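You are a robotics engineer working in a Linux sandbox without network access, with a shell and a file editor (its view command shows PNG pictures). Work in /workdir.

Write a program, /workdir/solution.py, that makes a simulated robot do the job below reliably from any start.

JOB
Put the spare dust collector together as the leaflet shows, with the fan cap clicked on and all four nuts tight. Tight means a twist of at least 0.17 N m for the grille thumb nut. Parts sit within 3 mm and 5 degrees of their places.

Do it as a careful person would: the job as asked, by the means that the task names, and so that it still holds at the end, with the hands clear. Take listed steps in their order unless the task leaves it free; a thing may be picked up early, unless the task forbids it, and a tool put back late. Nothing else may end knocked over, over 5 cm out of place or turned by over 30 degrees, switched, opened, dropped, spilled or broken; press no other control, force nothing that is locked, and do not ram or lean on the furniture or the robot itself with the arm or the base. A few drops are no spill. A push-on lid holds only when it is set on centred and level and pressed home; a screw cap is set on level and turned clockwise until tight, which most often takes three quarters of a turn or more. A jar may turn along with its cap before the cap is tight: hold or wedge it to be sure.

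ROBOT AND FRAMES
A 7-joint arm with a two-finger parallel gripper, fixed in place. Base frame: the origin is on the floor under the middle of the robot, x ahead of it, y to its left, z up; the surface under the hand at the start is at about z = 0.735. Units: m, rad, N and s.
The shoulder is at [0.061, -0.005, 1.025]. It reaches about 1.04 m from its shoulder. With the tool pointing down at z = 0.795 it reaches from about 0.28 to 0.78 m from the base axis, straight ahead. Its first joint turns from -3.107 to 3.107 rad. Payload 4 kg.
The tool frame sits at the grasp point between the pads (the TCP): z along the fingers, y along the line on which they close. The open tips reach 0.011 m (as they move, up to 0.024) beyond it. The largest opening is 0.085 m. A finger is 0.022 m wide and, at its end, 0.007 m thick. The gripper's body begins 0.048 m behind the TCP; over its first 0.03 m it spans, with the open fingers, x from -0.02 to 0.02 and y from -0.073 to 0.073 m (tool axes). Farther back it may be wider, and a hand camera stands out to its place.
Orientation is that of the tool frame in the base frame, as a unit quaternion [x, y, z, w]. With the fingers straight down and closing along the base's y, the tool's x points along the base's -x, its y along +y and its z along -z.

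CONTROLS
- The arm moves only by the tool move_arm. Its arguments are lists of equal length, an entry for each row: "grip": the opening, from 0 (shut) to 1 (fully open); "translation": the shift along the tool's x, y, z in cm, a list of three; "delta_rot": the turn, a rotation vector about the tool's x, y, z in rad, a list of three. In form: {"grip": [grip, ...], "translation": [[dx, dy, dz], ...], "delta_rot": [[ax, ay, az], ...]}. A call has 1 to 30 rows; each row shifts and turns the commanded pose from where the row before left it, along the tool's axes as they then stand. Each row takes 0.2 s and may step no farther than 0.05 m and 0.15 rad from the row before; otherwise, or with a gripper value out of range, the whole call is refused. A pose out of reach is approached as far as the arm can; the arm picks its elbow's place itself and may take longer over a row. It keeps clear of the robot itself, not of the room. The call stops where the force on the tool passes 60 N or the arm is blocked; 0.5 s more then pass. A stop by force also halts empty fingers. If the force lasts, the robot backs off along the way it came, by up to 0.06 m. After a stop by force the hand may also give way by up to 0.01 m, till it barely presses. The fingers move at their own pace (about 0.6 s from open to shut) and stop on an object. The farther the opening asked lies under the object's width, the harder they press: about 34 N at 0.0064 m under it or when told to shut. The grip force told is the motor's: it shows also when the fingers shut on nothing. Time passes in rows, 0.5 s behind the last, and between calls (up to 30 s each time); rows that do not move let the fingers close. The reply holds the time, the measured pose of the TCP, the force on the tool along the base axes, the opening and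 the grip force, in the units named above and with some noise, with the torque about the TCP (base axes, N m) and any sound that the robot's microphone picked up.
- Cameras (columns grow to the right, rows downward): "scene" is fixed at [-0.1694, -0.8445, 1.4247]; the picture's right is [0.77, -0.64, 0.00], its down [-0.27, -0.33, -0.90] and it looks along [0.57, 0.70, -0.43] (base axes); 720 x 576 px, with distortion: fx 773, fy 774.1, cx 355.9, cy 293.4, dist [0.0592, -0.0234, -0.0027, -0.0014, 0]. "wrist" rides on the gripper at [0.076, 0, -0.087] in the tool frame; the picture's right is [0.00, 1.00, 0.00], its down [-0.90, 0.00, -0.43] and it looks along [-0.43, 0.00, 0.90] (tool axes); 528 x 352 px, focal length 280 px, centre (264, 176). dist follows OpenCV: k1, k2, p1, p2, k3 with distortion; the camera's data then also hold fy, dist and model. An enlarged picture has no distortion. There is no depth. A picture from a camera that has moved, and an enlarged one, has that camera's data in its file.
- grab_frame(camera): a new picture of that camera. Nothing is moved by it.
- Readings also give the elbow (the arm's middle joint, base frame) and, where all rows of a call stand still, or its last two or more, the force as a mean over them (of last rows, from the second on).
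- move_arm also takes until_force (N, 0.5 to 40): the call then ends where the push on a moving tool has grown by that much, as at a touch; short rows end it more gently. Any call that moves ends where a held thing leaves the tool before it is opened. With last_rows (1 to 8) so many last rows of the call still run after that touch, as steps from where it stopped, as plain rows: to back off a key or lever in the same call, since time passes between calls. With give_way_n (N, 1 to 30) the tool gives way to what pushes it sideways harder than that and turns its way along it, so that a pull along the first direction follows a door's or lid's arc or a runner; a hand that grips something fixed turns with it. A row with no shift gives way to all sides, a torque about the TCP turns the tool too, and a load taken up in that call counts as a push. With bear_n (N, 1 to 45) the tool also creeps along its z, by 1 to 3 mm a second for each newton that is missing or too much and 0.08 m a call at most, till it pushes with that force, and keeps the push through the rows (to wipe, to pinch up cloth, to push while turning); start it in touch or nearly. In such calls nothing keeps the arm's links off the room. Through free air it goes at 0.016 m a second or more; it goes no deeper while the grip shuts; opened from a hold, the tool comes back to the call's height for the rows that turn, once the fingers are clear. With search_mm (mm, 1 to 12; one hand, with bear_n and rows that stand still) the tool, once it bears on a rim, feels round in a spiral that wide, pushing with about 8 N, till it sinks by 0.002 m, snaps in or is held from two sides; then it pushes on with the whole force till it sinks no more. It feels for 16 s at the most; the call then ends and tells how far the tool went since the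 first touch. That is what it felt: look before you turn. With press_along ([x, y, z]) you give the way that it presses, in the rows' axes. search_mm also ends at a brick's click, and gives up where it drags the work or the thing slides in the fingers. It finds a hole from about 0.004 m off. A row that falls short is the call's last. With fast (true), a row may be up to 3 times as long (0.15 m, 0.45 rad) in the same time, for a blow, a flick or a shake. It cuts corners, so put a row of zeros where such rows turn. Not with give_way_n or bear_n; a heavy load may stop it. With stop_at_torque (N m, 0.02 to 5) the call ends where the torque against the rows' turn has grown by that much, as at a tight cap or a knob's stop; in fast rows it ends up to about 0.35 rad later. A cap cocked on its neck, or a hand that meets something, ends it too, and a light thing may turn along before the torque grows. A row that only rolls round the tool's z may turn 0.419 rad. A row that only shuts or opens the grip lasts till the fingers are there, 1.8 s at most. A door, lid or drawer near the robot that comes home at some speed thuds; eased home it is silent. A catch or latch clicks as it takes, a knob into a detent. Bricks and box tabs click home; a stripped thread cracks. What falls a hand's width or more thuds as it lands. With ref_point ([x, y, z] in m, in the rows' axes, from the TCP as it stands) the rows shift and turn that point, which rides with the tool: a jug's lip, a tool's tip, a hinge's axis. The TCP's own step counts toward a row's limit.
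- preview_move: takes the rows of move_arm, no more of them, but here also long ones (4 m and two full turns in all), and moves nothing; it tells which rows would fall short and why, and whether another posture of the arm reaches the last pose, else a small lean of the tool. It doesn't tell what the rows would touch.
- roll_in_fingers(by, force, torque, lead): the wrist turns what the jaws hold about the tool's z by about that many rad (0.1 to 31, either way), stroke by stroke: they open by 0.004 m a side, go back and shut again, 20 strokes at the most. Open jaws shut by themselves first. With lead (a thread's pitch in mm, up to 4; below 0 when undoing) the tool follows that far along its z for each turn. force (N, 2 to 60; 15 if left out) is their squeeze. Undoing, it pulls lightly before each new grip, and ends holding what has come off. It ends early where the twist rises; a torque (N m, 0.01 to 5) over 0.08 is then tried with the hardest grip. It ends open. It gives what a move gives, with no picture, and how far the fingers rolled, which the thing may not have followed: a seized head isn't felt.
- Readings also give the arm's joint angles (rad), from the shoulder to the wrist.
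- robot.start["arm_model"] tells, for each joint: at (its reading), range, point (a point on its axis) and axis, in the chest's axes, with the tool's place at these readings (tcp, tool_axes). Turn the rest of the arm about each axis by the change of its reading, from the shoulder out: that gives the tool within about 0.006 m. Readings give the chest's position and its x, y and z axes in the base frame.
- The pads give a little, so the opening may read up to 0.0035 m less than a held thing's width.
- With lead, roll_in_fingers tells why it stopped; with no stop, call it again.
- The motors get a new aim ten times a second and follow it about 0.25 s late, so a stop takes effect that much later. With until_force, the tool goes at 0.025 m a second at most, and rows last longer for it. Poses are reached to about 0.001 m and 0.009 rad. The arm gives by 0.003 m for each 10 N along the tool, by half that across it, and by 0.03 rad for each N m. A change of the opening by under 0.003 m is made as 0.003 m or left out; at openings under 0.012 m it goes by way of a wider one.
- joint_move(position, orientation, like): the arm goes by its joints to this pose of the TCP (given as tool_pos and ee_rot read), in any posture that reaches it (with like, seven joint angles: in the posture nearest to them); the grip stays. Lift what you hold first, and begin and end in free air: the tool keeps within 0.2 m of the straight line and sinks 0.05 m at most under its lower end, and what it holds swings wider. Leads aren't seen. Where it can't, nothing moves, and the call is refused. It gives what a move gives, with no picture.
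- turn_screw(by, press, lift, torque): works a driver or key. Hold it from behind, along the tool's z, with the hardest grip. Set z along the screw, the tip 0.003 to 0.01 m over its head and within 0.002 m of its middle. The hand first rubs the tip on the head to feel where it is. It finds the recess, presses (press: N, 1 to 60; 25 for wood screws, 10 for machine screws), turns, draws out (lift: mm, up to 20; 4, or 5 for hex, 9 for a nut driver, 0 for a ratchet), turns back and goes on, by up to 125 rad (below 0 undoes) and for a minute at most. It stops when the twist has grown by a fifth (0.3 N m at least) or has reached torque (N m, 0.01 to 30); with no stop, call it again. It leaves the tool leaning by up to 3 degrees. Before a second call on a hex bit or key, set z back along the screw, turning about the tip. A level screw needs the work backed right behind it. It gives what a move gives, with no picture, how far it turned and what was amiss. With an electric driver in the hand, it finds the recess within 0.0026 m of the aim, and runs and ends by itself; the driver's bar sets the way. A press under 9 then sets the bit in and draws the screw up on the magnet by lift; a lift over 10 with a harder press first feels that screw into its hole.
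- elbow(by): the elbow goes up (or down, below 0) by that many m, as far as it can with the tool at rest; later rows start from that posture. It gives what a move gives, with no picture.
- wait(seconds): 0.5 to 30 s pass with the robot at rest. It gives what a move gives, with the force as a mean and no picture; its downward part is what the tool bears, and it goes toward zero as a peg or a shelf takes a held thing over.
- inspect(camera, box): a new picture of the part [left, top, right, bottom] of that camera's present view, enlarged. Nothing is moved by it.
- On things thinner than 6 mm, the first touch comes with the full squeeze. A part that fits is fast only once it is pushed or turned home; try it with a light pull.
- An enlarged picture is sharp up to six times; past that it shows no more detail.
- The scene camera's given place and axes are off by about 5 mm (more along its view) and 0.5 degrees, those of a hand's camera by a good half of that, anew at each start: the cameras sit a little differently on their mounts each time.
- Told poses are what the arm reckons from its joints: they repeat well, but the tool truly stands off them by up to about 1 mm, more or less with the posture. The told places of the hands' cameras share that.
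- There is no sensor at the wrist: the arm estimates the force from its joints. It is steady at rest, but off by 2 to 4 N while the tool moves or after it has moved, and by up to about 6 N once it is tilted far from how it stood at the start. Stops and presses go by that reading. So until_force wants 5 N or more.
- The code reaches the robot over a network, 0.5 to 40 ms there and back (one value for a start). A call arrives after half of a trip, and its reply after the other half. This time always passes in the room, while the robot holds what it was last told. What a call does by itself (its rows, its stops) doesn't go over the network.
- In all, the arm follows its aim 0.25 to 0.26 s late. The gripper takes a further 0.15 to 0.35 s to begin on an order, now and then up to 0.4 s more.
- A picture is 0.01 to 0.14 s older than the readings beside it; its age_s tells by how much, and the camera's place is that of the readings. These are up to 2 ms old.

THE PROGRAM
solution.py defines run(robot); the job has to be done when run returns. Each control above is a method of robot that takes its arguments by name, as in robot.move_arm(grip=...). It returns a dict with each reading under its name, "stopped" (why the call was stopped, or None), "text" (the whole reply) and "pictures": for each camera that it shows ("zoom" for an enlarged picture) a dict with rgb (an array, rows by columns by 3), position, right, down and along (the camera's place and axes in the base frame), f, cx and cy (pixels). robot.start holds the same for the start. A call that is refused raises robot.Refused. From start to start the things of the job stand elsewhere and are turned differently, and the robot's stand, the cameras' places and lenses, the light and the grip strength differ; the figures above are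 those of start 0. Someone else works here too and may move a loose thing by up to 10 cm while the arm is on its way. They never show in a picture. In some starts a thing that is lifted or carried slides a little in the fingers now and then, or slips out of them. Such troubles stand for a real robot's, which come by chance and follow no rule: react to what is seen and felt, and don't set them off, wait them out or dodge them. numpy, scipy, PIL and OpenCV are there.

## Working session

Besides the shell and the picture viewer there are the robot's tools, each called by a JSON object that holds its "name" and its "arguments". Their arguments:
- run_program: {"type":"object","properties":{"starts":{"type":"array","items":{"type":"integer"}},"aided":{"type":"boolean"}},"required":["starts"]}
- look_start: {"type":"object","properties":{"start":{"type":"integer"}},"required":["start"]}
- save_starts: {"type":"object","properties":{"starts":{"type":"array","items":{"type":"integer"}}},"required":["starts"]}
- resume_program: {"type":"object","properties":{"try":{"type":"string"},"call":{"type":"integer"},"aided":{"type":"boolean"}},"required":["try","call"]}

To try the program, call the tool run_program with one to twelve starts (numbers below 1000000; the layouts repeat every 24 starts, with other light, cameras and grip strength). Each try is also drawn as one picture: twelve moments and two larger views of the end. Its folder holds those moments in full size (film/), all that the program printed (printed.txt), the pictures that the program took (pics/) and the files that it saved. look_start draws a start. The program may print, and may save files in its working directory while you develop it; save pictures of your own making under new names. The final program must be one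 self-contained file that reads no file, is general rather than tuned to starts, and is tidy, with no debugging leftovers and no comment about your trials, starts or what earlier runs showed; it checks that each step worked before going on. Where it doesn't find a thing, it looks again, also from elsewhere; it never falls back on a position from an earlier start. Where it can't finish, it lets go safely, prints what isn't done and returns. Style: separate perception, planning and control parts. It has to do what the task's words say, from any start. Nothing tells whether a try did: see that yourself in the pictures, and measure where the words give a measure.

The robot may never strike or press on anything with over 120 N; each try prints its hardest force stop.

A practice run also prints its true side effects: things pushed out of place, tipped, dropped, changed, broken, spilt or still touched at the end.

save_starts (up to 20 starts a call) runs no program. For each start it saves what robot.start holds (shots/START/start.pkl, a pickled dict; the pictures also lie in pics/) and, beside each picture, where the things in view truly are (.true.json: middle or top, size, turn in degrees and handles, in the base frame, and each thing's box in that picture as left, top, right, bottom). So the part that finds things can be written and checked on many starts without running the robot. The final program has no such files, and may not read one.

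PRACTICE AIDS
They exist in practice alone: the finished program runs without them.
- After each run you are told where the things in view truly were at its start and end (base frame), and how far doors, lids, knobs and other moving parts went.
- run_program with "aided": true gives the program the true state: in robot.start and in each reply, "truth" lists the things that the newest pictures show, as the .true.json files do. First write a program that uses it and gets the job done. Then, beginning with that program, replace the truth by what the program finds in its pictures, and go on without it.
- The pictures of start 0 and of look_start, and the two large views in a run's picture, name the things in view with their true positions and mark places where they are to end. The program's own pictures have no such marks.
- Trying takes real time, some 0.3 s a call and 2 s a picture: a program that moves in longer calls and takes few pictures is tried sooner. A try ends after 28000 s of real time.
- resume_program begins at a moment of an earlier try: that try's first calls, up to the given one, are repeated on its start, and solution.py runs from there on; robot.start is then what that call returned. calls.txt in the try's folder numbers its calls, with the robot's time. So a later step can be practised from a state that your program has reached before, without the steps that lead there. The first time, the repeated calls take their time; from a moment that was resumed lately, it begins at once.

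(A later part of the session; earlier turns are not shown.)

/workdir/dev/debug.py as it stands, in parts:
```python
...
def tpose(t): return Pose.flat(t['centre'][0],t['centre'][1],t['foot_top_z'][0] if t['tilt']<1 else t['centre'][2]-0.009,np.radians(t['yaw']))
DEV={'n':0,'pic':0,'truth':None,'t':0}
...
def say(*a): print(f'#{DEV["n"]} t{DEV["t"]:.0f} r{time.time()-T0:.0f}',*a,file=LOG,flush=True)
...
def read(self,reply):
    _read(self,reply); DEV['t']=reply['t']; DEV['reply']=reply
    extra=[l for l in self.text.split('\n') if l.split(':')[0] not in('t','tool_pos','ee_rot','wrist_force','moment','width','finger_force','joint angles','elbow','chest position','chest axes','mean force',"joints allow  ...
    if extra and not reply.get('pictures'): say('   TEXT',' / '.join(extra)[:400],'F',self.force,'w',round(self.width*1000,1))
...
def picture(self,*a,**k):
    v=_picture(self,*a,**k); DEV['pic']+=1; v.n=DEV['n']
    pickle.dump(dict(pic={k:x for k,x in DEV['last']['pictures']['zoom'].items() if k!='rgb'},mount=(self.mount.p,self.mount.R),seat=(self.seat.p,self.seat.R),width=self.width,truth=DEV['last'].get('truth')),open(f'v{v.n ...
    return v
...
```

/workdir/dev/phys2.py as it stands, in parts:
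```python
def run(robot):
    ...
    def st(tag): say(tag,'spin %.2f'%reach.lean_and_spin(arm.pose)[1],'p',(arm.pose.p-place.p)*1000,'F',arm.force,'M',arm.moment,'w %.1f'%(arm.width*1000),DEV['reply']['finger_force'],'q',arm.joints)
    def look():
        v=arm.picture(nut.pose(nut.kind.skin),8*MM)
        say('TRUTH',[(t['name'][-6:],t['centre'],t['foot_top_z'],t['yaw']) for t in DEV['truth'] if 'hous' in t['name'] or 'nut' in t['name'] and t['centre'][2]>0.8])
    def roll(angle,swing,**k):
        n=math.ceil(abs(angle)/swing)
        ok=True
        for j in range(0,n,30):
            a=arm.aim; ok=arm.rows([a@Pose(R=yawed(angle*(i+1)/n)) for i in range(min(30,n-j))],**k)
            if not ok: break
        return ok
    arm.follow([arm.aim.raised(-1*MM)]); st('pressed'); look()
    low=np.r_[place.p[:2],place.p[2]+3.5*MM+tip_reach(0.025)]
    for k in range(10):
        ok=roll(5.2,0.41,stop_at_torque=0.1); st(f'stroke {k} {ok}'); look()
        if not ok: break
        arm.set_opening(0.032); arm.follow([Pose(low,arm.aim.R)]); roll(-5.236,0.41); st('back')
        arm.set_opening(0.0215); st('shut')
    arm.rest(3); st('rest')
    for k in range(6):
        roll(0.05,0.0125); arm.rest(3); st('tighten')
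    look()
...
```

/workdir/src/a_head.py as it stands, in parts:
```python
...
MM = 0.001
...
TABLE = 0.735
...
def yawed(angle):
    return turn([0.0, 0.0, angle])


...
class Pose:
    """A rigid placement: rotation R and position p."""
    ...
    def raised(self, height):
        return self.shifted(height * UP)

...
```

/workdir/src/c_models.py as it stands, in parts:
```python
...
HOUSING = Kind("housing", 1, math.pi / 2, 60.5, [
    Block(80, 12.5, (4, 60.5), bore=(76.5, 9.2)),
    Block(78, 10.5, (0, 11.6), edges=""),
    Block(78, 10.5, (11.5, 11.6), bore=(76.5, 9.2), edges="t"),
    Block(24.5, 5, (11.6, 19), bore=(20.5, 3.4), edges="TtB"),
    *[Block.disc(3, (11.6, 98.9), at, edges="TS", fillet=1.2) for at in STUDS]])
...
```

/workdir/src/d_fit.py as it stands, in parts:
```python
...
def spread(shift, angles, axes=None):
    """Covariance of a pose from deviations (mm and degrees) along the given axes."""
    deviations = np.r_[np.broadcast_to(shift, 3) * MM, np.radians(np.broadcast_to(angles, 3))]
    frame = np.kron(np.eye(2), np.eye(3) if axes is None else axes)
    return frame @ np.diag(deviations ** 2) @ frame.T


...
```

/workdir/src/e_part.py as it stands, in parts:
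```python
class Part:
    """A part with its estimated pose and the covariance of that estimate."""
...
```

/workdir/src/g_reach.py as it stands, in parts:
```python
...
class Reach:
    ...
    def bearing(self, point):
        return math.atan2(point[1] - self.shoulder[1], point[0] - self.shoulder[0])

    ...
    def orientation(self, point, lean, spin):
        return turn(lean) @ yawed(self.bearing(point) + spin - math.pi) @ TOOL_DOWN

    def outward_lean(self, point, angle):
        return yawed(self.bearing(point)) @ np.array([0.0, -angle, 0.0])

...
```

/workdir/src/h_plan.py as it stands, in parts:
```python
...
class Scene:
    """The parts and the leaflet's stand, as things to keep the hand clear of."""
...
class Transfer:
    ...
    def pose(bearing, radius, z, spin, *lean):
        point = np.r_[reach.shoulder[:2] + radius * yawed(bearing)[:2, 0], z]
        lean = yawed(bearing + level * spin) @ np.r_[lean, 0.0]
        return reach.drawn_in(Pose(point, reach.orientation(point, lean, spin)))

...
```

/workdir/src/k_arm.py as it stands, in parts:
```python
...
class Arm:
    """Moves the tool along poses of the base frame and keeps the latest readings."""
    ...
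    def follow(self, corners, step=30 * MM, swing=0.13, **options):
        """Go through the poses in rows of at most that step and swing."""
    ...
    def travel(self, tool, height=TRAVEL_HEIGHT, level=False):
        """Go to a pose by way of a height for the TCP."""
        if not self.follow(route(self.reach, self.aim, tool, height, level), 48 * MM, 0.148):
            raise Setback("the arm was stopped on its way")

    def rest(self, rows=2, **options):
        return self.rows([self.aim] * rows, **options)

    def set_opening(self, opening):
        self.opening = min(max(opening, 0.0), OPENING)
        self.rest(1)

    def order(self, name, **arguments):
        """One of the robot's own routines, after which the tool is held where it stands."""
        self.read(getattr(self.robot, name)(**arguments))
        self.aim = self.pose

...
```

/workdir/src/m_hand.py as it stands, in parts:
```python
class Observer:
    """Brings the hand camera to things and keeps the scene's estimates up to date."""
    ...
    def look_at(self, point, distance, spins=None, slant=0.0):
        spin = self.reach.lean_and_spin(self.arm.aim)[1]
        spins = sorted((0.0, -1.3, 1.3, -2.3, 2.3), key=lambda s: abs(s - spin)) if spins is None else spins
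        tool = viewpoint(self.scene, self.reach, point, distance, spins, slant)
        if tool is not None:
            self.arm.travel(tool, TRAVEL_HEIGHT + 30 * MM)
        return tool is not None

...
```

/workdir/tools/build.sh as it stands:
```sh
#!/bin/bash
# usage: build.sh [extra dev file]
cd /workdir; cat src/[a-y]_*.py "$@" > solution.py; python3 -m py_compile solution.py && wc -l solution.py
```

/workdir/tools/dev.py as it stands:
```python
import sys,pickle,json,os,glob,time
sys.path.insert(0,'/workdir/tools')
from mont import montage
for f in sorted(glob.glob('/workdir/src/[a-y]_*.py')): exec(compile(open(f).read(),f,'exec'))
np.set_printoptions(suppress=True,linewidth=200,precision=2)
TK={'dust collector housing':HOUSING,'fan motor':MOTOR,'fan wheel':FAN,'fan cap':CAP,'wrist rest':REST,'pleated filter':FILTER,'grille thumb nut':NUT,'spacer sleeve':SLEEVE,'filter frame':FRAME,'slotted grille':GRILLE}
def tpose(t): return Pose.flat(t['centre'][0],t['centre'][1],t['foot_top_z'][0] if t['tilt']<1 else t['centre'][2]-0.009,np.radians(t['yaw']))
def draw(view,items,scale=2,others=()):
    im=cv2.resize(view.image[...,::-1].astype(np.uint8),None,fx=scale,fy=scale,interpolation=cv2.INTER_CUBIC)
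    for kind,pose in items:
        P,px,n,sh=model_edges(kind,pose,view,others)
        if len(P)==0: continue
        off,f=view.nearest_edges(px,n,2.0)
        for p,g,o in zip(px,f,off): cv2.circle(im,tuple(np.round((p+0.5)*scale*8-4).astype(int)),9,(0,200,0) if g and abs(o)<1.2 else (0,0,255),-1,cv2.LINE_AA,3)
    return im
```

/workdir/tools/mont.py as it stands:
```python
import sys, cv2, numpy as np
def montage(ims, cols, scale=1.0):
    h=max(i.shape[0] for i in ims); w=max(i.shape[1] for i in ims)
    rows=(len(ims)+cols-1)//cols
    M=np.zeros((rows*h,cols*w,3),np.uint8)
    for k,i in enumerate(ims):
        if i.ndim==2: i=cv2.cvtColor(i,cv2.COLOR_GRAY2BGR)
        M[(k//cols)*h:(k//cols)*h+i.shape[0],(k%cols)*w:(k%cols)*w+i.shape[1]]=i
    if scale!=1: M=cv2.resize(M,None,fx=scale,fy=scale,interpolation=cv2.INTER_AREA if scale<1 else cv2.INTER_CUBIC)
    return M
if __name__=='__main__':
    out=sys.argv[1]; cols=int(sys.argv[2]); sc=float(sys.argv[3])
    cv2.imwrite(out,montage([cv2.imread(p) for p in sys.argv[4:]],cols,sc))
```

```bash
cd /workdir; cat runs/013*/log.txt | cut -c1-250
```

```text
#2 t272 r560   match v2 thumb nut: sup 0.86 share 1.00 d [0.29 0.41 1.19] [-0.24 -0.37  0.06] surprise 1.0 [576.3 -203.3 5.2 y-88.5 t0.4]
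#5 t277 r565   match v5 thumb nut: sup 0.93 share 1.00 d [ 0.53 -0.26  0.31] [ 0.06  0.06 -0.03] surprise 1.4 [576.7 -203.5 4.8 y-88.6 t0.1]
#8 t279 r569   match v8 thumb nut: sup 1.00 share 0.66 d [ 0.24 -0.14  0.33] [ 0.11  0.1  -0.35] surprise 0.5 [575.9 -203.0 24.7 y-88.6 t0.2]
#8 t279 r569 take thumb nut pitch 0 skew 0 at [0. 0.] w 24.9 ff 29.6 in-hand offset [-0.17 -0.9  -0.28] [-0.14  0.06 -0.12] q [-0.36  0.85  0.03  1.44 -0.03  0.85  0.17]
#10 t285 r577   match v10 thumb nut: sup 0.98 share 0.67 d [-0.08  0.11  0.23] [0.36 0.12 0.05] surprise 0.5 [682.3 129.1 111.5 y85.6 t0.6]
#11 t285 r578   match v11 grille: sup 0.94 share 0.68 d [ 0.31  0.06 -0.18] [-0.03 -0.08  0.13] surprise 0.4 [623.5 64.8 83.8 y2.4 t0.1]
#14 t290 r588    TEXT stopped in row 12: the force on the tool changed by as much as was asked; the commanded pose now lies on the row's line, as far along as the tool got F [ 0.1 -0.9  0.4] w 24.9
#14 t290 r588 lower left 6.3 F [ 0.1 -0.9  0.4] lateral [0.44 0.64]
#15 t291 r591 pressed spin 2.61 p [-0.28  0.8  34.41] F [-1.7  0.   2.4] M [ 0.25 -0.07 -0.03] w 24.9 29.8 q [-0.04  1.03 -0.64  0.96  0.56  1.31  2.32]
#16 t291 r592 TRUTH [('ousing', [0.623, 0.065, 0.784], [0.735, 0.834], 2.0), ('mb nut', [0.682, 0.129, 0.835], [0.828, 0.842], 86.0)]
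#17 t293 r602    TEXT stopped in row 4: the torque grew by the amount asked; the commanded pose is now the measured one F [0.6 1.1 2.9] w 24.9
#17 t293 r602 stroke 0 False spin 1.12 p [ 0.22  1.2  34.21] F [0.6 1.1 2.9] M [ 0.09 -0.09  0.11] w 24.9 29.9 q [ 0.2   0.94 -0.01  0.98  0.01  1.22  1.12]
#18 t293 r603 TRUTH [('ousing', [0.623, 0.065, 0.784], [0.735, 0.834], 2.0), ('mb nut', [0.682, 0.129, 0.834], [0.827, 0.841], 1.0)]
#19 t294 r608 rest spin 1.12 p [ 0.22  1.2  34.21] F [0.64 0.68 2.51] M [ 0.11 -0.12  0.1 ] w 24.9 30.2 q [ 0.2   0.94 -0.02  0.98  0.01  1.22  1.12]
#21 t297 r617 tighten spin 1.07 p [ 0.32  1.2  34.21] F [-0.09  1.29  2.1 ] M [-0.17 -0.22  0.11] w 24.9 29.8 q [ 0.2   0.94 -0.01  0.98  0.    1.22  1.07]
#23 t300 r626 tighten spin 1.02 p [ 0.32  1.2  34.21] F [-0.44 -0.42  0.86] M [ 0.   -0.37  0.  ] w 24.9 30.1 q [ 0.2   0.94  0.01  0.98 -0.01  1.22  1.03]
#25 t302 r635 tighten spin 0.97 p [ 0.32  1.2  34.21] F [0.38 0.15 1.43] M [-0.16 -0.24  0.01] w 24.9 30.2 q [ 0.21  0.94  0.02  0.98 -0.02  1.22  0.99]
#27 t304 r645 tighten spin 0.92 p [ 0.42  1.2  34.21] F [1.13 0.47 1.86] M [-0.08 -0.13  0.05] w 24.9 29.9 q [ 0.21  0.94  0.03  0.98 -0.03  1.22  0.94]
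#29 t307 r654 tighten spin 0.87 p [ 0.42  1.2  34.21] F [ 0.46 -0.64  1.22] M [ 0.18 -0.09 -0.01] w 24.9 30.4 q [ 0.22  0.94  0.04  0.98 -0.04  1.22  0.9 ]
#31 t309 r663 tighten spin 0.82 p [ 0.42  1.1  34.21] F [0.54 0.71 2.47] M [ 0.02  0.04 -0.1 ] w 24.9 29.2 q [ 0.22  0.94  0.05  0.98 -0.04  1.22  0.85]
#32 t309 r664 TRUTH [('ousing', [0.623, 0.065, 0.784], [0.735, 0.834], 2.0), ('mb nut', [0.682, 0.129, 0.834], [0.827, 0.841], -16.0)]
#34 t312 r667 open spin 0.82 p [ 0.42  1.2  34.21] F [0.54 0.76 2.49] M [ 0.01  0.06 -0.12] w 31.5 0.0 q [ 0.22  0.94  0.05  0.98 -0.04  1.22  0.85]
#35 t312 r668 TRUTH [('ousing', [0.623, 0.065, 0.784], [0.735, 0.834], 2.0), ('mb nut', [0.682, 0.129, 0.834], [0.827, 0.841], -16.0)]
```

```bash
cd /workdir && python3 - <<'EOF'
s=open('dev/phys2.py').read()
i=s.index("    for k in range(10):")
s=s[:i]+'''    def mz(n=3):
        v=[]
        for _ in range(n): arm.rest(1); v.append(arm.moment[2])
        return np.array(v)
    for k in range(9):
        ok=roll(5.2,0.41,stop_at_torque=0.25); st(f'stroke {k} {ok}'); look()
        if not ok:
            a=mz(); arm.set_opening(0.032); b=mz(); say('MZ',a,b); look()
            for j in range(5):
                arm.set_opening(0.0215); a0=mz(2); roll(0.1,0.025); a=mz(); arm.set_opening(0.032); b=mz(); say('MZ more',a0,a,b); look()
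            break
        arm.set_opening(0.032); arm.follow([Pose(low,arm.aim.R)]); roll(-5.236,0.41); st('back')
        arm.set_opening(0.0215); st('shut')
    arm.follow([arm.aim.raised(0.04)])
'''
open('dev/phys2.py','w').write(s)
EOF
tools/build.sh dev/debug.py dev/phys2.py
```

```text
1280 solution.py
```

{"name": "resume_program", "arguments": {"try": "011_start19", "call": 216, "aided": true}}

```text
start 19: the program ran to its end; ended at 452 s after 129 calls; force stops 0; side effects: none; picture: runs/014_start19/film.png
truly, at the start (base frame, m): dust collector housing middle [0.623, 0.065, 0.784], turned 2.0 degrees; fan motor middle [0.383, 0.267, 0.757], turned -81.0 degrees; fan wheel middle [0.639, 0.284, 0.747], turned -56.0 degrees; spacer sleeve middle [0.709, -0.134, 0.764], turned 167.0 degrees; spacer sleeve middle [0.769, -0.237, 0.764], turned 39.0 degrees; spacer sleeve middle [0.735, -0.052, 0.76], turned -99.0 degrees; spacer sleeve middle [0.636, -0.223, 0.764], turned 59.0 degrees; filter frame middle [0.695, 0.448, 0.75], turned -90.0 degrees; pleated filter middle [0.419, 0.374, 0.743], turned 4.0 degrees; pleated filter middle [0.553, -0.365, 0.747], turned 0.0 degrees; slotted grille middle [0.695, -0.348, 0.756], turned -90.0 degrees; wrist rest middle [0.763, 0.282, 0.751], turned -90.0 degrees; fan cap middle [0.517, 0.23, 0.744], turned -50.0 degrees; grille thumb nut middle [0.576, -0.203, 0.746], turned -89.0 degrees; grille thumb nut middle [0.546, -0.086, 0.742], turned 57.0 degrees; grille thumb nut middle [0.44, -0.339, 0.742], turned -147.0 degrees
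truly, at the end (base frame, m): dust collector housing middle [0.624, 0.065, 0.784], turned 2.0 degrees; filter frame middle [0.624, 0.065, 0.807], turned 2.0 degrees; pleated filter middle [0.587, 0.063, 0.809], turned 2.0 degrees; pleated filter middle [0.659, 0.066, 0.809], turned -178.0 degrees; slotted grille middle [0.624, 0.064, 0.828], turned 2.0 degrees; wrist rest middle [0.763, 0.282, 0.751], turned -90.0 degrees; grille thumb nut middle [0.682, 0.128, 0.829], turned 89.0 degrees; grille thumb nut middle [0.546, -0.086, 0.742], turned 57.0 degrees; grille thumb nut middle [0.44, -0.339, 0.742], turned -147.0 degrees; grille thumb nut middle [0.548, -0.267, 0.746], turned 16.0 degrees; dust collector leaflet middle [0.918, 0.051, 0.868], turned -89.0 degrees; fan parts tray middle [0.645, 0.381, 0.739], turned -90.0 degrees; grille parts tray middle [0.645, -0.28, 0.741], turned -90.0 degrees
```

```bash
cd /workdir; tail -n +7 runs/014*/log.txt | cut -c1-200
```

```text
#14 t290 r39    TEXT stopped in row 11: the force on the tool changed by as much as was asked; the commanded pose now lies on the row's line, as far along as the tool got F [-1.4  0.1  1.2] w 24.9
#14 t290 r39 lower left 6.4 F [-1.4  0.1  1.2] lateral [0.42 0.4 ]
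#15 t291 r43 pressed spin 2.60 p [-0.35  0.63 34.38] F [-2.  -0.2  2.8] M [ 0.11 -0.4   0.01] w 24.9 30.1 q [-0.04  1.03 -0.64  0.96  0.56  1.31  2.31]
#16 t291 r44 TRUTH [('ousing', [0.623, 0.065, 0.784], [0.735, 0.834], 2.0), ('mb nut', [0.682, 0.128, 0.835], [0.828, 0.842], 86.0)]
#17 t296 r71 stroke 0 True spin -2.60 p [-0.55  0.03 33.28] F [ 0.3 -0.7  1.7] M [-0.08 -0.12 -0.06] w 24.9 29.9 q [ 0.59  1.11  1.07  1.01 -0.91  1.45 -2.14]
#18 t296 r72 TRUTH [('ousing', [0.623, 0.065, 0.784], [0.735, 0.834], 2.0), ('mb nut', [0.682, 0.128, 0.834], [0.827, 0.841], 148.0)]
#21 t303 r80 back spin 2.65 p [ 0.35 -0.07 26.98] F [1.4 0.3 1.8] M [ 0.1   0.04 -0.03] w 31.5 0.0 q [-0.14  1.14 -0.99  0.97  0.88  1.4   2.21]
#22 t305 r86 shut spin 2.64 p [ 0.25  0.43 26.98] F [2.07 1.87 1.14] M [-0.09  0.08 -0.06] w 24.9 17.5 q [-0.14  1.13 -0.99  0.97  0.88  1.4   2.2 ]
#23 t310 r117 stroke 1 True spin -2.57 p [ 0.15  0.33 25.58] F [-1.2  1.6  2.2] M [ 0.1  -0.15 -0.08] w 24.9 17.2 q [ 0.56  1.07  0.94  1.01 -0.81  1.38 -2.15]
#24 t310 r118 TRUTH [('ousing', [0.623, 0.065, 0.784], [0.735, 0.834], 2.0), ('mb nut', [0.682, 0.128, 0.833], [0.826, 0.84], -150.0)]
#27 t318 r127 back spin 2.68 p [-0.15 -0.47 26.88] F [ 1.3 -0.4  2.3] M [ 0.12  0.08 -0.02] w 31.5 0.1 q [-0.14  1.14 -1.    0.97  0.89  1.4   2.24]
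#28 t319 r131 shut spin 2.67 p [ 0.05  0.33 26.88] F [1.23 1.44 1.33] M [ 0.02 -0.25 -0.04] w 24.3 16.8 q [-0.14  1.14 -1.    0.97  0.88  1.4   2.24]
#29 t326 r164 stroke 2 True spin -2.53 p [-0.25  0.33 25.78] F [-0.3  2.1  2.2] M [-0.01 -0.05 -0.06] w 24.3 17.8 q [ 0.61  1.14  1.15  1.02 -0.99  1.47 -2.04]
#30 t326 r165 TRUTH [('ousing', [0.623, 0.065, 0.784], [0.735, 0.834], 2.0), ('mb nut', [0.682, 0.129, 0.832], [0.825, 0.839], -88.0)]
#33 t333 r175 back spin 2.71 p [-0.05 -0.47 27.68] F [0.  0.3 1. ] M [ 0.04 -0.23 -0.02] w 31.5 0.1 q [-0.16  1.17 -1.1   0.97  0.98  1.44  2.24]
#34 t335 r179 shut spin 2.71 p [ 0.15  0.43 27.38] F [0.6  1.84 1.41] M [ 0.02 -0.29 -0.09] w 24.9 17.1 q [-0.16  1.17 -1.1   0.97  0.98  1.44  2.24]
#35 t340 r224 stroke 3 True spin -2.49 p [-0.05  0.53 26.48] F [-0.8  0.4  1.4] M [ 0.14 -0.27  0.  ] w 24.9 17.7 q [ 0.58  1.1   1.02  1.01 -0.87  1.42 -2.05]
#36 t340 r225 TRUTH [('ousing', [0.623, 0.065, 0.784], [0.735, 0.834], 2.0), ('mb nut', [0.682, 0.129, 0.831], [0.824, 0.838], -24.0)]
#39 t348 r241 back spin 2.75 p [-0.35 -0.67 26.98] F [-0.6 -0.1  0.3] M [ 0.08 -0.24  0.11] w 31.9 0.0 q [-0.17  1.18 -1.13  0.97  1.    1.46  2.27]
#40 t349 r246 shut spin 2.75 p [-0.15  0.73 27.08] F [0.13 0.75 1.97] M [ 0.19 -0.07  0.02] w 24.9 16.8 q [-0.16  1.18 -1.12  0.96  1.    1.46  2.27]
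#41 t354 r273 stroke 4 True spin -2.45 p [-0.55  0.33 26.58] F [-0.7 -0.3  2.3] M [ 0.05 -0.31  0.02] w 24.9 17.1 q [ 0.6   1.13  1.11  1.02 -0.95  1.45 -1.97]
#42 t354 r274 TRUTH [('ousing', [0.623, 0.065, 0.784], [0.735, 0.834], 2.0), ('mb nut', [0.682, 0.129, 0.831], [0.824, 0.838], 39.0)]
#45 t361 r288 back spin 2.78 p [-0.25  0.03 27.48] F [0.  0.4 1.1] M [ 0.02 -0.22  0.08] w 31.9 0.2 q [-0.15  1.15 -1.04  0.97  0.92  1.42  2.33]
#46 t362 r295 shut spin 2.79 p [-0.15  0.53 27.48] F [0.28 1.02 2.25] M [-0.15 -0.23  0.07] w 24.9 17.7 q [-0.15  1.15 -1.04  0.97  0.92  1.42  2.34]
#47 t368 r327 stroke 5 True spin -2.42 p [-0.05  0.23 26.48] F [ 0.2 -0.8 -0.5] M [ 0.13 -0.19  0.01] w 24.9 17.1 q [ 0.57  1.08  0.98  1.02 -0.84  1.4  -1.98]
#48 t368 r327 TRUTH [('ousing', [0.623, 0.065, 0.784], [0.735, 0.834], 2.0), ('mb nut', [0.682, 0.129, 0.83], [0.823, 0.837], 100.0)]
#51 t376 r339 back spin 2.82 p [ 0.05 -0.37 26.88] F [0.5 0.  1.9] M [-0.19  0.01 -0.03] w 31.5 0.1 q [-0.15  1.17 -1.08  0.96  0.96  1.44  2.36]
#52 t377 r344 shut spin 2.82 p [-0.65  0.53 27.18] F [-1.59  1.46  2.49] M [-0.2  -0.26  0.01] w 24.9 18.0 q [-0.15  1.17 -1.08  0.96  0.95  1.44  2.36]
#53 t382 r372 stroke 6 True spin -2.38 p [-0.35  0.13 26.18] F [-0.6 -0.3  0.8] M [ 0.1   0.04 -0.01] w 24.9 17.5 q [ 0.59  1.11  1.07  1.02 -0.92  1.44 -1.91]
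#54 t382 r373 TRUTH [('ousing', [0.623, 0.065, 0.784], [0.735, 0.834], 2.0), ('mb nut', [0.682, 0.129, 0.829], [0.822, 0.836], 163.0)]
#57 t390 r385 back spin 2.86 p [ 0.05  0.43 27.88] F [ 1.4 -0.8  0.5] M [ 0.2  -0.01  0.  ] w 31.9 0.1 q [-0.17  1.2  -1.18  0.97  1.04  1.48  2.37]
#58 t390 r388 shut spin 2.85 p [ 0.15  0.53 27.48] F [0.83 0.28 1.22] M [ 0.1  -0.05  0.  ] w 24.9 17.4 q [-0.17  1.2  -1.17  0.97  1.04  1.48  2.36]
#59 t396 r425    TEXT stopped in row 9: the torque grew by the amount asked; the commanded pose is now the measured one F [ 0.  -1.4  0.3] w 24.9
#59 t396 r425 stroke 7 False spin -0.26 p [-0.15  0.13 27.58] F [ 0.  -1.4  0.3] M [ 0.14  0.   -0.15] w 24.9 16.5 q [ 0.32  0.95  0.29  1.   -0.25  1.22 -0.12]
#60 t396 r426 TRUTH [('ousing', [0.624, 0.065, 0.784], [0.735, 0.834], 2.0), ('mb nut', [0.682, 0.128, 0.829], [0.822, 0.836], 90.0)]
#67 t402 r451 MZ [-0.1  -0.13 -0.1 ] [-0.08 -0.07 -0.07]
#68 t402 r451 TRUTH [('ousing', [0.624, 0.065, 0.784], [0.735, 0.834], 2.0), ('mb nut', [0.682, 0.128, 0.829], [0.822, 0.836], 90.0)]
#79 t412 r501 MZ more [-0.12 -0.07] [0.03 0.01 0.08] [-0.04 -0.05 -0.04]
#80 t412 r502 TRUTH [('ousing', [0.624, 0.065, 0.784], [0.735, 0.834], 2.0), ('mb nut', [0.682, 0.128, 0.829], [0.822, 0.836], 90.0)]
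#91 t422 r551 MZ more [-0.08 -0.08] [-0.06  0.03  0.03] [-0.08 -0.06 -0.06]
#92 t422 r552 TRUTH [('ousing', [0.624, 0.065, 0.784], [0.735, 0.834], 2.0), ('mb nut', [0.682, 0.128, 0.829], [0.822, 0.836], 89.0)]
#103 t432 r605 MZ more [-0.1  0. ] [-0.02 -0.07 -0.06] [-0.12 -0.15 -0.13]
#104 t432 r606 TRUTH [('ousing', [0.624, 0.065, 0.784], [0.735, 0.834], 2.0), ('mb nut', [0.682, 0.128, 0.829], [0.822, 0.836], 89.0)]
#115 t441 r658 MZ more [-0.13 -0.12] [-0.02  0.06 -0.05] [-0.1  -0.09 -0.08]
#116 t441 r658 TRUTH [('ousing', [0.624, 0.065, 0.784], [0.735, 0.834], 2.0), ('mb nut', [0.682, 0.128, 0.829], [0.822, 0.836], 89.0)]
#127 t451 r714 MZ more [-0.05 -0.13] [0.08 0.05 0.03] [-0.03 -0.06 -0.05]
#128 t451 r714 TRUTH [('ousing', [0.624, 0.065, 0.784], [0.735, 0.834], 2.0), ('mb nut', [0.682, 0.128, 0.829], [0.822, 0.836], 89.0)]
```

```bash
cd /workdir
python3 - <<'EOF'
s=open('dev/phys2.py').read()
i=s.index("    for k in range(9):")
s=s[:i]+'''    for k in range(7):
        ok=roll(5.2,0.41); st(f'stroke {k} {ok}')
        arm.set_opening(0.032); arm.follow([Pose(low,arm.aim.R)]); roll(-5.236,0.41)
        arm.set_opening(0.0215)
    look()
    ok=roll(1.6,0.41); look(); arm.set_opening(0.032)
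    for angle,sw in ((0.1,0.05),(0.2,0.05),(0.3,0.05),(0.5,0.1),(0.9,0.15)):
        arm.set_opening(0.0); st('shut'); roll(angle,sw); st('turned'); a=mz(3); arm.set_opening(0.032); b=mz(3); say('MZ',angle,a,b,a.mean()-b.mean()); look()
    arm.order('roll_in_fingers',by=1.0,torque=0.25,lead=1.0); st('builtin'); look()
    arm.follow([arm.aim.raised(0.04)])
'''
open('dev/phys2.py','w').write(s)
EOF
tools/build.sh dev/debug.py dev/phys2.py
```

```text
1280 solution.py
```

{"name": "resume_program", "arguments": {"try": "011_start19", "call": 216, "aided": true}}

```text
start 19: the program ran to its end; ended at 450 s after 108 calls; force stops 0; side effects: none; picture: runs/015_start19/film.png
truly, at the start (base frame, m): dust collector housing middle [0.623, 0.065, 0.784], turned 2.0 degrees; fan motor middle [0.383, 0.267, 0.757], turned -81.0 degrees; fan wheel middle [0.639, 0.284, 0.747], turned -56.0 degrees; spacer sleeve middle [0.709, -0.134, 0.764], turned 167.0 degrees; spacer sleeve middle [0.769, -0.237, 0.764], turned 39.0 degrees; spacer sleeve middle [0.735, -0.052, 0.76], turned -99.0 degrees; spacer sleeve middle [0.636, -0.223, 0.764], turned 59.0 degrees; filter frame middle [0.695, 0.448, 0.75], turned -90.0 degrees; pleated filter middle [0.419, 0.374, 0.743], turned 4.0 degrees; pleated filter middle [0.553, -0.365, 0.747], turned 0.0 degrees; slotted grille middle [0.695, -0.348, 0.756], turned -90.0 degrees; wrist rest middle [0.763, 0.282, 0.751], turned -90.0 degrees; fan cap middle [0.517, 0.23, 0.744], turned -50.0 degrees; grille thumb nut middle [0.576, -0.203, 0.746], turned -89.0 degrees; grille thumb nut middle [0.546, -0.086, 0.742], turned 57.0 degrees; grille thumb nut middle [0.44, -0.339, 0.742], turned -147.0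 degrees
truly, at the end (base frame, m): dust collector housing middle [0.623, 0.065, 0.784], turned 2.0 degrees; filter frame middle [0.623, 0.065, 0.807], turned 2.0 degrees; pleated filter middle [0.587, 0.063, 0.809], turned 3.0 degrees; pleated filter middle [0.659, 0.066, 0.809], turned -178.0 degrees; slotted grille middle [0.623, 0.065, 0.828], turned 2.0 degrees; wrist rest middle [0.763, 0.282, 0.751], turned -90.0 degrees; grille thumb nut middle [0.682, 0.129, 0.829], turned 75.0 degrees; grille thumb nut middle [0.546, -0.086, 0.742], turned 57.0 degrees; grille thumb nut middle [0.44, -0.339, 0.742], turned -147.0 degrees; grille thumb nut middle [0.548, -0.267, 0.746], turned 16.0 degrees; dust collector leaflet middle [0.918, 0.051, 0.868], turned -89.0 degrees; fan parts tray middle [0.645, 0.381, 0.739], turned -90.0 degrees; grille parts tray middle [0.645, -0.28, 0.741], turned -90.0 degrees
```

```bash
cd /workdir; tail -n +10 runs/015*/log.txt | cut -c1-300
```

```text
#16 t291 r61 TRUTH [('ousing', [0.623, 0.065, 0.784], [0.735, 0.834], 2.0), ('mb nut', [0.682, 0.128, 0.835], [0.828, 0.842], 86.0)]
#17 t296 r98 stroke 0 True spin -2.60 p [-0.86 -0.09 33.78] F [ 2.5 -1.5  0.6] M [ 0.   -0.07 -0.09] w 24.9 30.1 q [ 0.58  1.09  1.04  1.02 -0.88  1.43 -2.15]
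#22 t310 r162 stroke 1 True spin -2.56 p [-0.36  0.11 26.18] F [ 1.1  0.9 -0.8] M [-0.09 -0.05  0.03] w 24.9 16.9 q [ 0.6   1.13  1.11  1.02 -0.95  1.46 -2.08]
#27 t326 r212 stroke 2 True spin -2.53 p [-0.36  0.51 26.78] F [-0.5 -0.4  1.1] M [-0.04 -0.25 -0.14] w 24.3 17.8 q [ 0.58  1.1   1.02  1.02 -0.88  1.41 -2.08]
#32 t340 r253 stroke 3 True spin -2.49 p [ 0.44  1.11 26.88] F [1.1 1.2 1. ] M [ 0.39 -0.12 -0.01] w 24.9 17.0 q [ 0.6   1.13  1.1   1.01 -0.94  1.45 -2.02]
#37 t354 r291 stroke 4 True spin -2.45 p [-0.16  0.51 26.98] F [-0.1  3.7  0.8] M [-0.2   0.03  0.  ] w 24.9 16.7 q [ 0.56  1.09  0.98  1.   -0.83  1.41 -2.02]
#42 t368 r334 stroke 5 True spin -2.41 p [ 0.04  0.21 26.58] F [-0.8  0.7 -1.7] M [-0.01 -0.4   0.05] w 24.3 17.3 q [ 0.59  1.11  1.06  1.02 -0.92  1.44 -1.95]
#47 t383 r377 stroke 6 True spin -2.38 p [-0.16  0.31 26.48] F [ 0.7  0.  -0.8] M [ 0.1  -0.03 -0.07] w 24.9 17.5 q [ 0.59  1.11  1.06  1.02 -0.91  1.43 -1.91]
#52 t392 r390 TRUTH [('ousing', [0.623, 0.065, 0.784], [0.735, 0.834], 2.0), ('mb nut', [0.682, 0.129, 0.829], [0.822, 0.836], 164.0)]
#54 t393 r400 TRUTH [('ousing', [0.623, 0.065, 0.784], [0.735, 0.834], 2.0), ('mb nut', [0.682, 0.129, 0.829], [0.822, 0.836], 90.0)]
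#56 t396 r408 shut spin 1.26 p [ 0.14  0.41 27.28] F [1.59 0.24 2.55] M [ 0.11 -0.01  0.  ] w 24.9 37.8 q [ 0.26  0.95  0.13  0.99 -0.11  1.21  1.32]
#57 t397 r413 turned spin 1.17 p [ 0.14  0.41 27.28] F [-0.2 -1.1  0.4] M [ 0.12 -0.34  0.14] w 24.9 38.0 q [ 0.26  0.95  0.15  0.99 -0.13  1.22  1.24]
#64 t402 r430 MZ 0.1 [ 0.02 -0.04 -0.01] [-0.12 -0.11 -0.11] 0.10333333333333333
#65 t402 r431 TRUTH [('ousing', [0.623, 0.065, 0.784], [0.735, 0.834], 2.0), ('mb nut', [0.682, 0.129, 0.829], [0.822, 0.836], 84.0)]
#66 t404 r434 shut spin 1.15 p [ 0.14  0.41 27.38] F [ 0.19 -0.95  0.6 ] M [ 0.16 -0.31 -0.11] w 24.9 37.4 q [ 0.26  0.95  0.15  0.99 -0.13  1.22  1.23]
#67 t405 r442 turned spin 0.97 p [ 0.14  0.51 27.28] F [-1.1 -0.6  3.1] M [ 0.1  -0.15  0.21] w 24.9 38.1 q [ 0.28  0.95  0.18  0.99 -0.16  1.22  1.06]
#74 t410 r460 MZ 0.2 [0.07 0.1  0.01] [-0.08 -0.11 -0.1 ] 0.15666666666666668
#75 t410 r460 TRUTH [('ousing', [0.623, 0.065, 0.784], [0.735, 0.834], 2.0), ('mb nut', [0.682, 0.129, 0.829], [0.822, 0.836], 79.0)]
#76 t412 r464 shut spin 0.96 p [ 0.14  0.51 27.38] F [-0.65 -0.36  2.38] M [ 0.2   0.02 -0.14] w 24.9 37.5 q [ 0.28  0.95  0.19  0.99 -0.16  1.22  1.05]
#77 t414 r475 turned spin 0.67 p [-0.16  0.31 27.38] F [ 0.7 -0.1  1.7] M [0.1  0.09 0.26] w 24.9 37.9 q [ 0.3   0.95  0.24  1.   -0.21  1.22  0.79]
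#84 t419 r493 MZ 0.3 [0.2  0.11 0.16] [-0.05 -0.05 -0.04] 0.2033333333333333
#85 t419 r494 TRUTH [('ousing', [0.623, 0.065, 0.784], [0.735, 0.834], 2.0), ('mb nut', [0.682, 0.129, 0.829], [0.822, 0.836], 79.0)]
#86 t420 r498 shut spin 0.66 p [-0.16  0.31 27.48] F [ 0.38 -0.77  1.27] M [ 0.22  0.13 -0.04] w 24.9 37.8 q [ 0.3   0.95  0.25  1.   -0.21  1.22  0.78]
#87 t422 r506 turned spin 0.16 p [-0.36  0.51 27.48] F [-0.5  0.1  1.5] M [ 0.02 -0.17  0.21] w 24.9 38.2 q [ 0.34  0.96  0.35  0.99 -0.3   1.24  0.33]
#94 t428 r523 MZ 0.5 [ 0.08  0.05 -0.09] [-0.06 -0.06 -0.06] 0.07333333333333333
#95 t428 r523 TRUTH [('ousing', [0.623, 0.065, 0.784], [0.735, 0.834], 2.0), ('mb nut', [0.682, 0.129, 0.829], [0.822, 0.836], 75.0)]
#96 t429 r528 shut spin 0.16 p [-0.16  0.51 27.68] F [ 0.1   0.41 -0.05] M [-0.05 -0.01 -0.17] w 24.9 37.8 q [ 0.34  0.95  0.34  1.   -0.3   1.23  0.33]
#97 t431 r537 turned spin -0.73 p [ 0.04  0.81 27.68] F [-0.9  1.   1.3] M [ 0.04 -0.32  0.21] w 24.9 38.0 q [ 0.42  0.98  0.54  0.99 -0.47  1.27 -0.48]
#104 t436 r554 MZ 0.9 [-0.05 -0.01  0.11] [0.01 0.   0.02] 0.006666666666666666
#105 t436 r554 TRUTH [('ousing', [0.623, 0.065, 0.784], [0.735, 0.834], 2.0), ('mb nut', [0.682, 0.129, 0.829], [0.822, 0.836], 75.0)]
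#106 t448 r591    TEXT fingers rolled: 0.017 / strokes: 2 / stopped: the twist at the wrist rose to the torque asked for F [-0.72 -0.23  0.83] w 37.6
#106 t448 r591 builtin spin -0.77 p [ 0.54  0.21 28.08] F [-0.72 -0.23  0.83] M [ 0.03 -0.35  0.07] w 37.6 0.1 q [ 0.42  0.98  0.54  1.   -0.47  1.27 -0.52]
#107 t448 r591 TRUTH [('ousing', [0.623, 0.065, 0.784], [0.735, 0.834], 2.0), ('mb nut', [0.682, 0.129, 0.829], [0.822, 0.836], 75.0)]
```

```bash
cd /workdir
cat > dev/collect2.py <<'EOF'

def run(robot):
    arm=Arm(robot); scene=Scene(); obs=Observer(arm,scene); reach=arm.reach; log=[]
    def keep(tag): log.append(dict(tag=tag,pic=DEV['last']['pictures']['zoom'],truth=DEV['last']['truth'],width=arm.width))
    H=Part(HOUSING,tpose([t for t in robot.start['truth'] if 'housing' in t['name']][0]),spread(1,1))
    for r,bs in ((0.50,(-60,-30,0,30,60)),(0.80,(48,24,0,-24,-48))):
        for b in bs:
            pt=np.r_[reach.shoulder[:2]+r*yawed(math.radians(b))[:2,0],TABLE]
            if obs.look_at(pt,0.40,[1.57]): arm.picture(); keep('survey')
            else: say('no view',r,b)
    for dy in (-0.04,0.04):
        p=np.r_[reach.shoulder[:2]+0.52*yawed(reach.bearing(H.middle))[:2,0],TABLE+0.30]+yawed(reach.bearing(H.middle))[:,1]*dy
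        arm.travel(Pose(p,reach.orientation(p,reach.outward_lean(p,1.05),0.0)))
        r=arm.robot.inspect(camera='wrist',box=[48,0,480,288]); keep('stereo')
    for spin, slant in ((2.3, 0.5), (1.2, 0.5), (0.0, 0.0), (-1.2, 0.5), (-2.3, 0.5)):
        if obs.look_at(H.middle, 0.30, [spin], slant): arm.picture(H.pose(HOUSING.skin),15*MM); keep('calib')
    pickle.dump(dict(log=log,truth=robot.start['truth']),open('log.pkl','wb'))
    say('done')
EOF
tools/build.sh dev/debug.py dev/collect2.py
```

```text
1254 solution.py
```

{"name": "run_program", "arguments": {"starts": [48,57,68], "aided": true}}

```text
start 48: the program ran to its end; ended at 50 s after 34 calls; force stops 0; side effects: none; picture: runs/016_start48/film.png
truly, at the start (base frame, m): dust collector housing middle [0.65, 0.175, 0.784], turned -173.0 degrees; fan motor middle [0.539, 0.423, 0.76], turned -89.0 degrees; fan wheel middle [0.656, 0.455, 0.747], turned -35.0 degrees; spacer sleeve middle [0.708, 0.003, 0.764], turned 108.0 degrees; spacer sleeve middle [0.727, -0.074, 0.764], turned 99.0 degrees; spacer sleeve middle [0.726, 0.304, 0.76], turned 115.0 degrees; spacer sleeve middle [0.614, -0.155, 0.764], turned 71.0 degrees; filter frame middle [0.681, 0.615, 0.75], turned -89.0 degrees; pleated filter middle [0.539, 0.615, 0.747], turned 1.0 degrees; pleated filter middle [0.519, -0.131, 0.747], turned -38.0 degrees; slotted grille middle [0.745, -0.202, 0.756], turned -169.0 degrees; wrist rest middle [0.751, 0.449, 0.751], turned -89.0 degrees; fan cap middle [0.502, 0.568, 0.744], turned 144.0 degrees; grille thumb nut middle [0.578, 0.016, 0.746], turned -92.0 degrees; grille thumb nut middle [0.597, -0.05, 0.746], turned 73.0 degrees; grille thumb nut middle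 [0.522, 0.017, 0.746], turned -92.0 degrees
truly, at the end (base frame, m): dust collector housing middle [0.65, 0.175, 0.784], turned -173.0 degrees; fan motor middle [0.539, 0.423, 0.76], turned -89.0 degrees; fan wheel middle [0.656, 0.455, 0.747], turned -35.0 degrees; spacer sleeve middle [0.708, 0.003, 0.764], turned 108.0 degrees; spacer sleeve middle [0.727, -0.074, 0.764], turned 99.0 degrees; spacer sleeve middle [0.726, 0.304, 0.76], turned 115.0 degrees; spacer sleeve middle [0.614, -0.155, 0.764], turned 71.0 degrees; filter frame middle [0.681, 0.615, 0.75], turned -89.0 degrees; pleated filter middle [0.539, 0.615, 0.747], turned 1.0 degrees; pleated filter middle [0.519, -0.131, 0.747], turned -38.0 degrees; slotted grille middle [0.745, -0.202, 0.756], turned -169.0 degrees; wrist rest middle [0.751, 0.449, 0.751], turned -89.0 degrees; fan cap middle [0.502, 0.568, 0.744], turned 144.0 degrees; grille thumb nut middle [0.578, 0.016, 0.746], turned -92.0 degrees; grille thumb nut middle [0.597, -0.05, 0.746], turned 73.0 degrees; grille thumb nut middle [0.522, 0.017, 0.746], turned -92.0 degrees

start 57: the program ran to its end; ended at 47 s after 34 calls; force stops 0; side effects: none; picture: runs/016_start57/film.png
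truly, at the start (base frame, m): dust collector housing middle [0.711, 0.005, 0.784], turned 139.0 degrees; fan motor middle [0.6, 0.208, 0.76], turned -90.0 degrees; fan wheel middle [0.729, 0.229, 0.747], turned -90.0 degrees; spacer sleeve middle [0.681, -0.185, 0.764], turned -142.0 degrees; spacer sleeve middle [0.733, -0.277, 0.764], turned 173.0 degrees; spacer sleeve middle [0.81, -0.177, 0.764], turned 176.0 degrees; spacer sleeve middle [0.651, -0.25, 0.764], turned -115.0 degrees; filter frame middle [0.726, 0.393, 0.75], turned 72.0 degrees; pleated filter middle [0.448, 0.228, 0.743], turned -172.0 degrees; pleated filter middle [0.603, -0.415, 0.747], turned 0.0 degrees; slotted grille middle [0.791, -0.435, 0.756], turned -47.0 degrees; wrist rest middle [0.813, 0.232, 0.751], turned -90.0 degrees; fan cap middle [0.577, 0.398, 0.744], turned -97.0 degrees; grille thumb nut middle [0.642, -0.31, 0.746], turned -144.0 degrees; grille thumb nut middle [0.689, -0.28, 0.746], turned 161.0 degrees; grille thumb nut middle [0.617, -0.172, 0.746], turned -110.0 degrees
truly, at the end (base frame, m): dust collector housing middle [0.711, 0.005, 0.784], turned 139.0 degrees; fan motor middle [0.6, 0.208, 0.76], turned -90.0 degrees; fan wheel middle [0.729, 0.229, 0.747], turned -90.0 degrees; spacer sleeve middle [0.681, -0.185, 0.764], turned -142.0 degrees; spacer sleeve middle [0.733, -0.277, 0.764], turned 173.0 degrees; spacer sleeve middle [0.81, -0.177, 0.764], turned 176.0 degrees; spacer sleeve middle [0.651, -0.25, 0.764], turned -115.0 degrees; filter frame middle [0.726, 0.393, 0.75], turned 72.0 degrees; pleated filter middle [0.448, 0.228, 0.743], turned -172.0 degrees; pleated filter middle [0.603, -0.415, 0.747], turned 0.0 degrees; slotted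 grille middle [0.791, -0.435, 0.756], turned -47.0 degrees; wrist rest middle [0.813, 0.232, 0.751], turned -90.0 degrees; fan cap middle [0.577, 0.398, 0.744], turned -97.0 degrees; grille thumb nut middle [0.642, -0.31, 0.746], turned -144.0 degrees; grille thumb nut middle [0.689, -0.28, 0.746], turned 161.0 degrees; grille thumb nut middle [0.617, -0.172, 0.746], turned -110.0 degrees

start 68: the program ran to its end; ended at 52 s after 34 calls; force stops 0; side effects: none; picture: runs/016_start68/film.png
truly, at the start (base frame, m): dust collector housing middle [0.621, 0.351, 0.784], turned -153.0 degrees; fan motor middle [0.542, 0.535, 0.76], turned -85.0 degrees; fan wheel middle [0.649, 0.58, 0.747], turned -49.0 degrees; spacer sleeve middle [0.766, 0.164, 0.764], turned -79.0 degrees; spacer sleeve middle [0.636, 0.129, 0.764], turned -1.0 degrees; spacer sleeve middle [0.671, 0.18, 0.764], turned -165.0 degrees; spacer sleeve middle [0.721, 0.061, 0.764], turned -41.0 degrees; filter frame middle [0.695, 0.748, 0.75], turned -90.0 degrees; pleated filter middle [0.425, 0.562, 0.743], turned 178.0 degrees; pleated filter middle [0.543, -0.085, 0.747], turned -162.0 degrees; slotted grille middle [0.741, -0.078, 0.756], turned 160.0 degrees; wrist rest middle [0.763, 0.582, 0.751], turned -90.0 degrees; fan cap middle [0.342, 0.531, 0.74], turned -94.0 degrees; grille thumb nut middle [0.605, 0.008, 0.746], turned -62.0 degrees; grille thumb nut middle [0.774, 0.118, 0.746], turned -80.0 degrees; grille thumb nut middle [0.537, 0.152, 0.746], turned -90.0 degrees
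truly, at the end (base frame, m): dust collector housing middle [0.621, 0.351, 0.784], turned -153.0 degrees; fan motor middle [0.542, 0.535, 0.76], turned -85.0 degrees; fan wheel middle [0.649, 0.58, 0.747], turned -49.0 degrees; spacer sleeve middle [0.766, 0.164, 0.764], turned -79.0 degrees; spacer sleeve middle [0.636, 0.129, 0.764], turned -1.0 degrees; spacer sleeve middle [0.671, 0.18, 0.764], turned -165.0 degrees; spacer sleeve middle [0.721, 0.061, 0.764], turned -41.0 degrees; filter frame middle [0.695, 0.748, 0.75], turned -90.0 degrees; pleated filter middle [0.425, 0.562, 0.743], turned 178.0 degrees; pleated filter middle [0.543, -0.085, 0.747], turned -162.0 degrees; slotted grille middle [0.741, -0.078, 0.756], turned 160.0 degrees; wrist rest middle [0.763, 0.582, 0.751], turned -90.0 degrees; fan cap middle [0.342, 0.531, 0.74], turned -94.0 degrees; grille thumb nut middle [0.605, 0.008, 0.746], turned -62.0 degrees; grille thumb nut middle [0.774, 0.118, 0.746], turned -80.0 degrees; grille thumb nut middle [0.537, 0.152, 0.746], turned -90.0 degrees
```

```bash
cd /workdir; ls -la --time-style=full-iso runs/01[6-8]*/log.* runs/01[6-8]*/solution.py; tail -n 3 runs/01[6-8]*/log.txt
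```

```text
-rw-r--r-- 1 agent agent 9527086 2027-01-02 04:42:30.445922639 +0000 runs/016_start48/log.pkl
-rw-r--r-- 1 agent agent      17 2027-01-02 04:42:30.445922639 +0000 runs/016_start48/log.txt
-rw-r--r-- 1 agent agent   59639 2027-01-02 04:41:42.401920342 +0000 runs/016_start48/solution.py
-rw-r--r-- 1 agent agent 9527086 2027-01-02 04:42:28.605922551 +0000 runs/016_start57/log.pkl
-rw-r--r-- 1 agent agent      17 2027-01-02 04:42:28.605922551 +0000 runs/016_start57/log.txt
-rw-r--r-- 1 agent agent   59639 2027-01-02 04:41:42.699480934 +0000 runs/016_start57/solution.py
-rw-r--r-- 1 agent agent 9527086 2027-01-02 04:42:32.125922719 +0000 runs/016_start68/log.pkl
-rw-r--r-- 1 agent agent      17 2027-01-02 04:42:32.125922719 +0000 runs/016_start68/log.txt
-rw-r--r-- 1 agent agent   59639 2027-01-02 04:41:42.401920342 +0000 runs/016_start68/solution.py
==> runs/016_start48/log.txt <==
#34 t50 r46 done

==> runs/016_start57/log.txt <==
#34 t47 r44 done

==> runs/016_start68/log.txt <==
#34 t52 r48 done
```

```bash
cd /workdir
python3 -c "
exec(open('tools/dev.py').read())
ims=[]
for s in (48,57,68):
    D=pickle.load(open(f'runs/016_start{s}/log.pkl','rb'))
    L=[e for e in D['log'] if e['tag']!='survey']
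    ims+=[L[i]['pic']['rgb'][...,::-1] for i in (0,2,3,6)]
cv2.imwrite('view/a.png',montage(ims,4,0.75))
for e in D['log'][10:11]:
    for t in e['truth']:
        if t['name'] not in TK: print(t)
"
```

```text
(no output)
```

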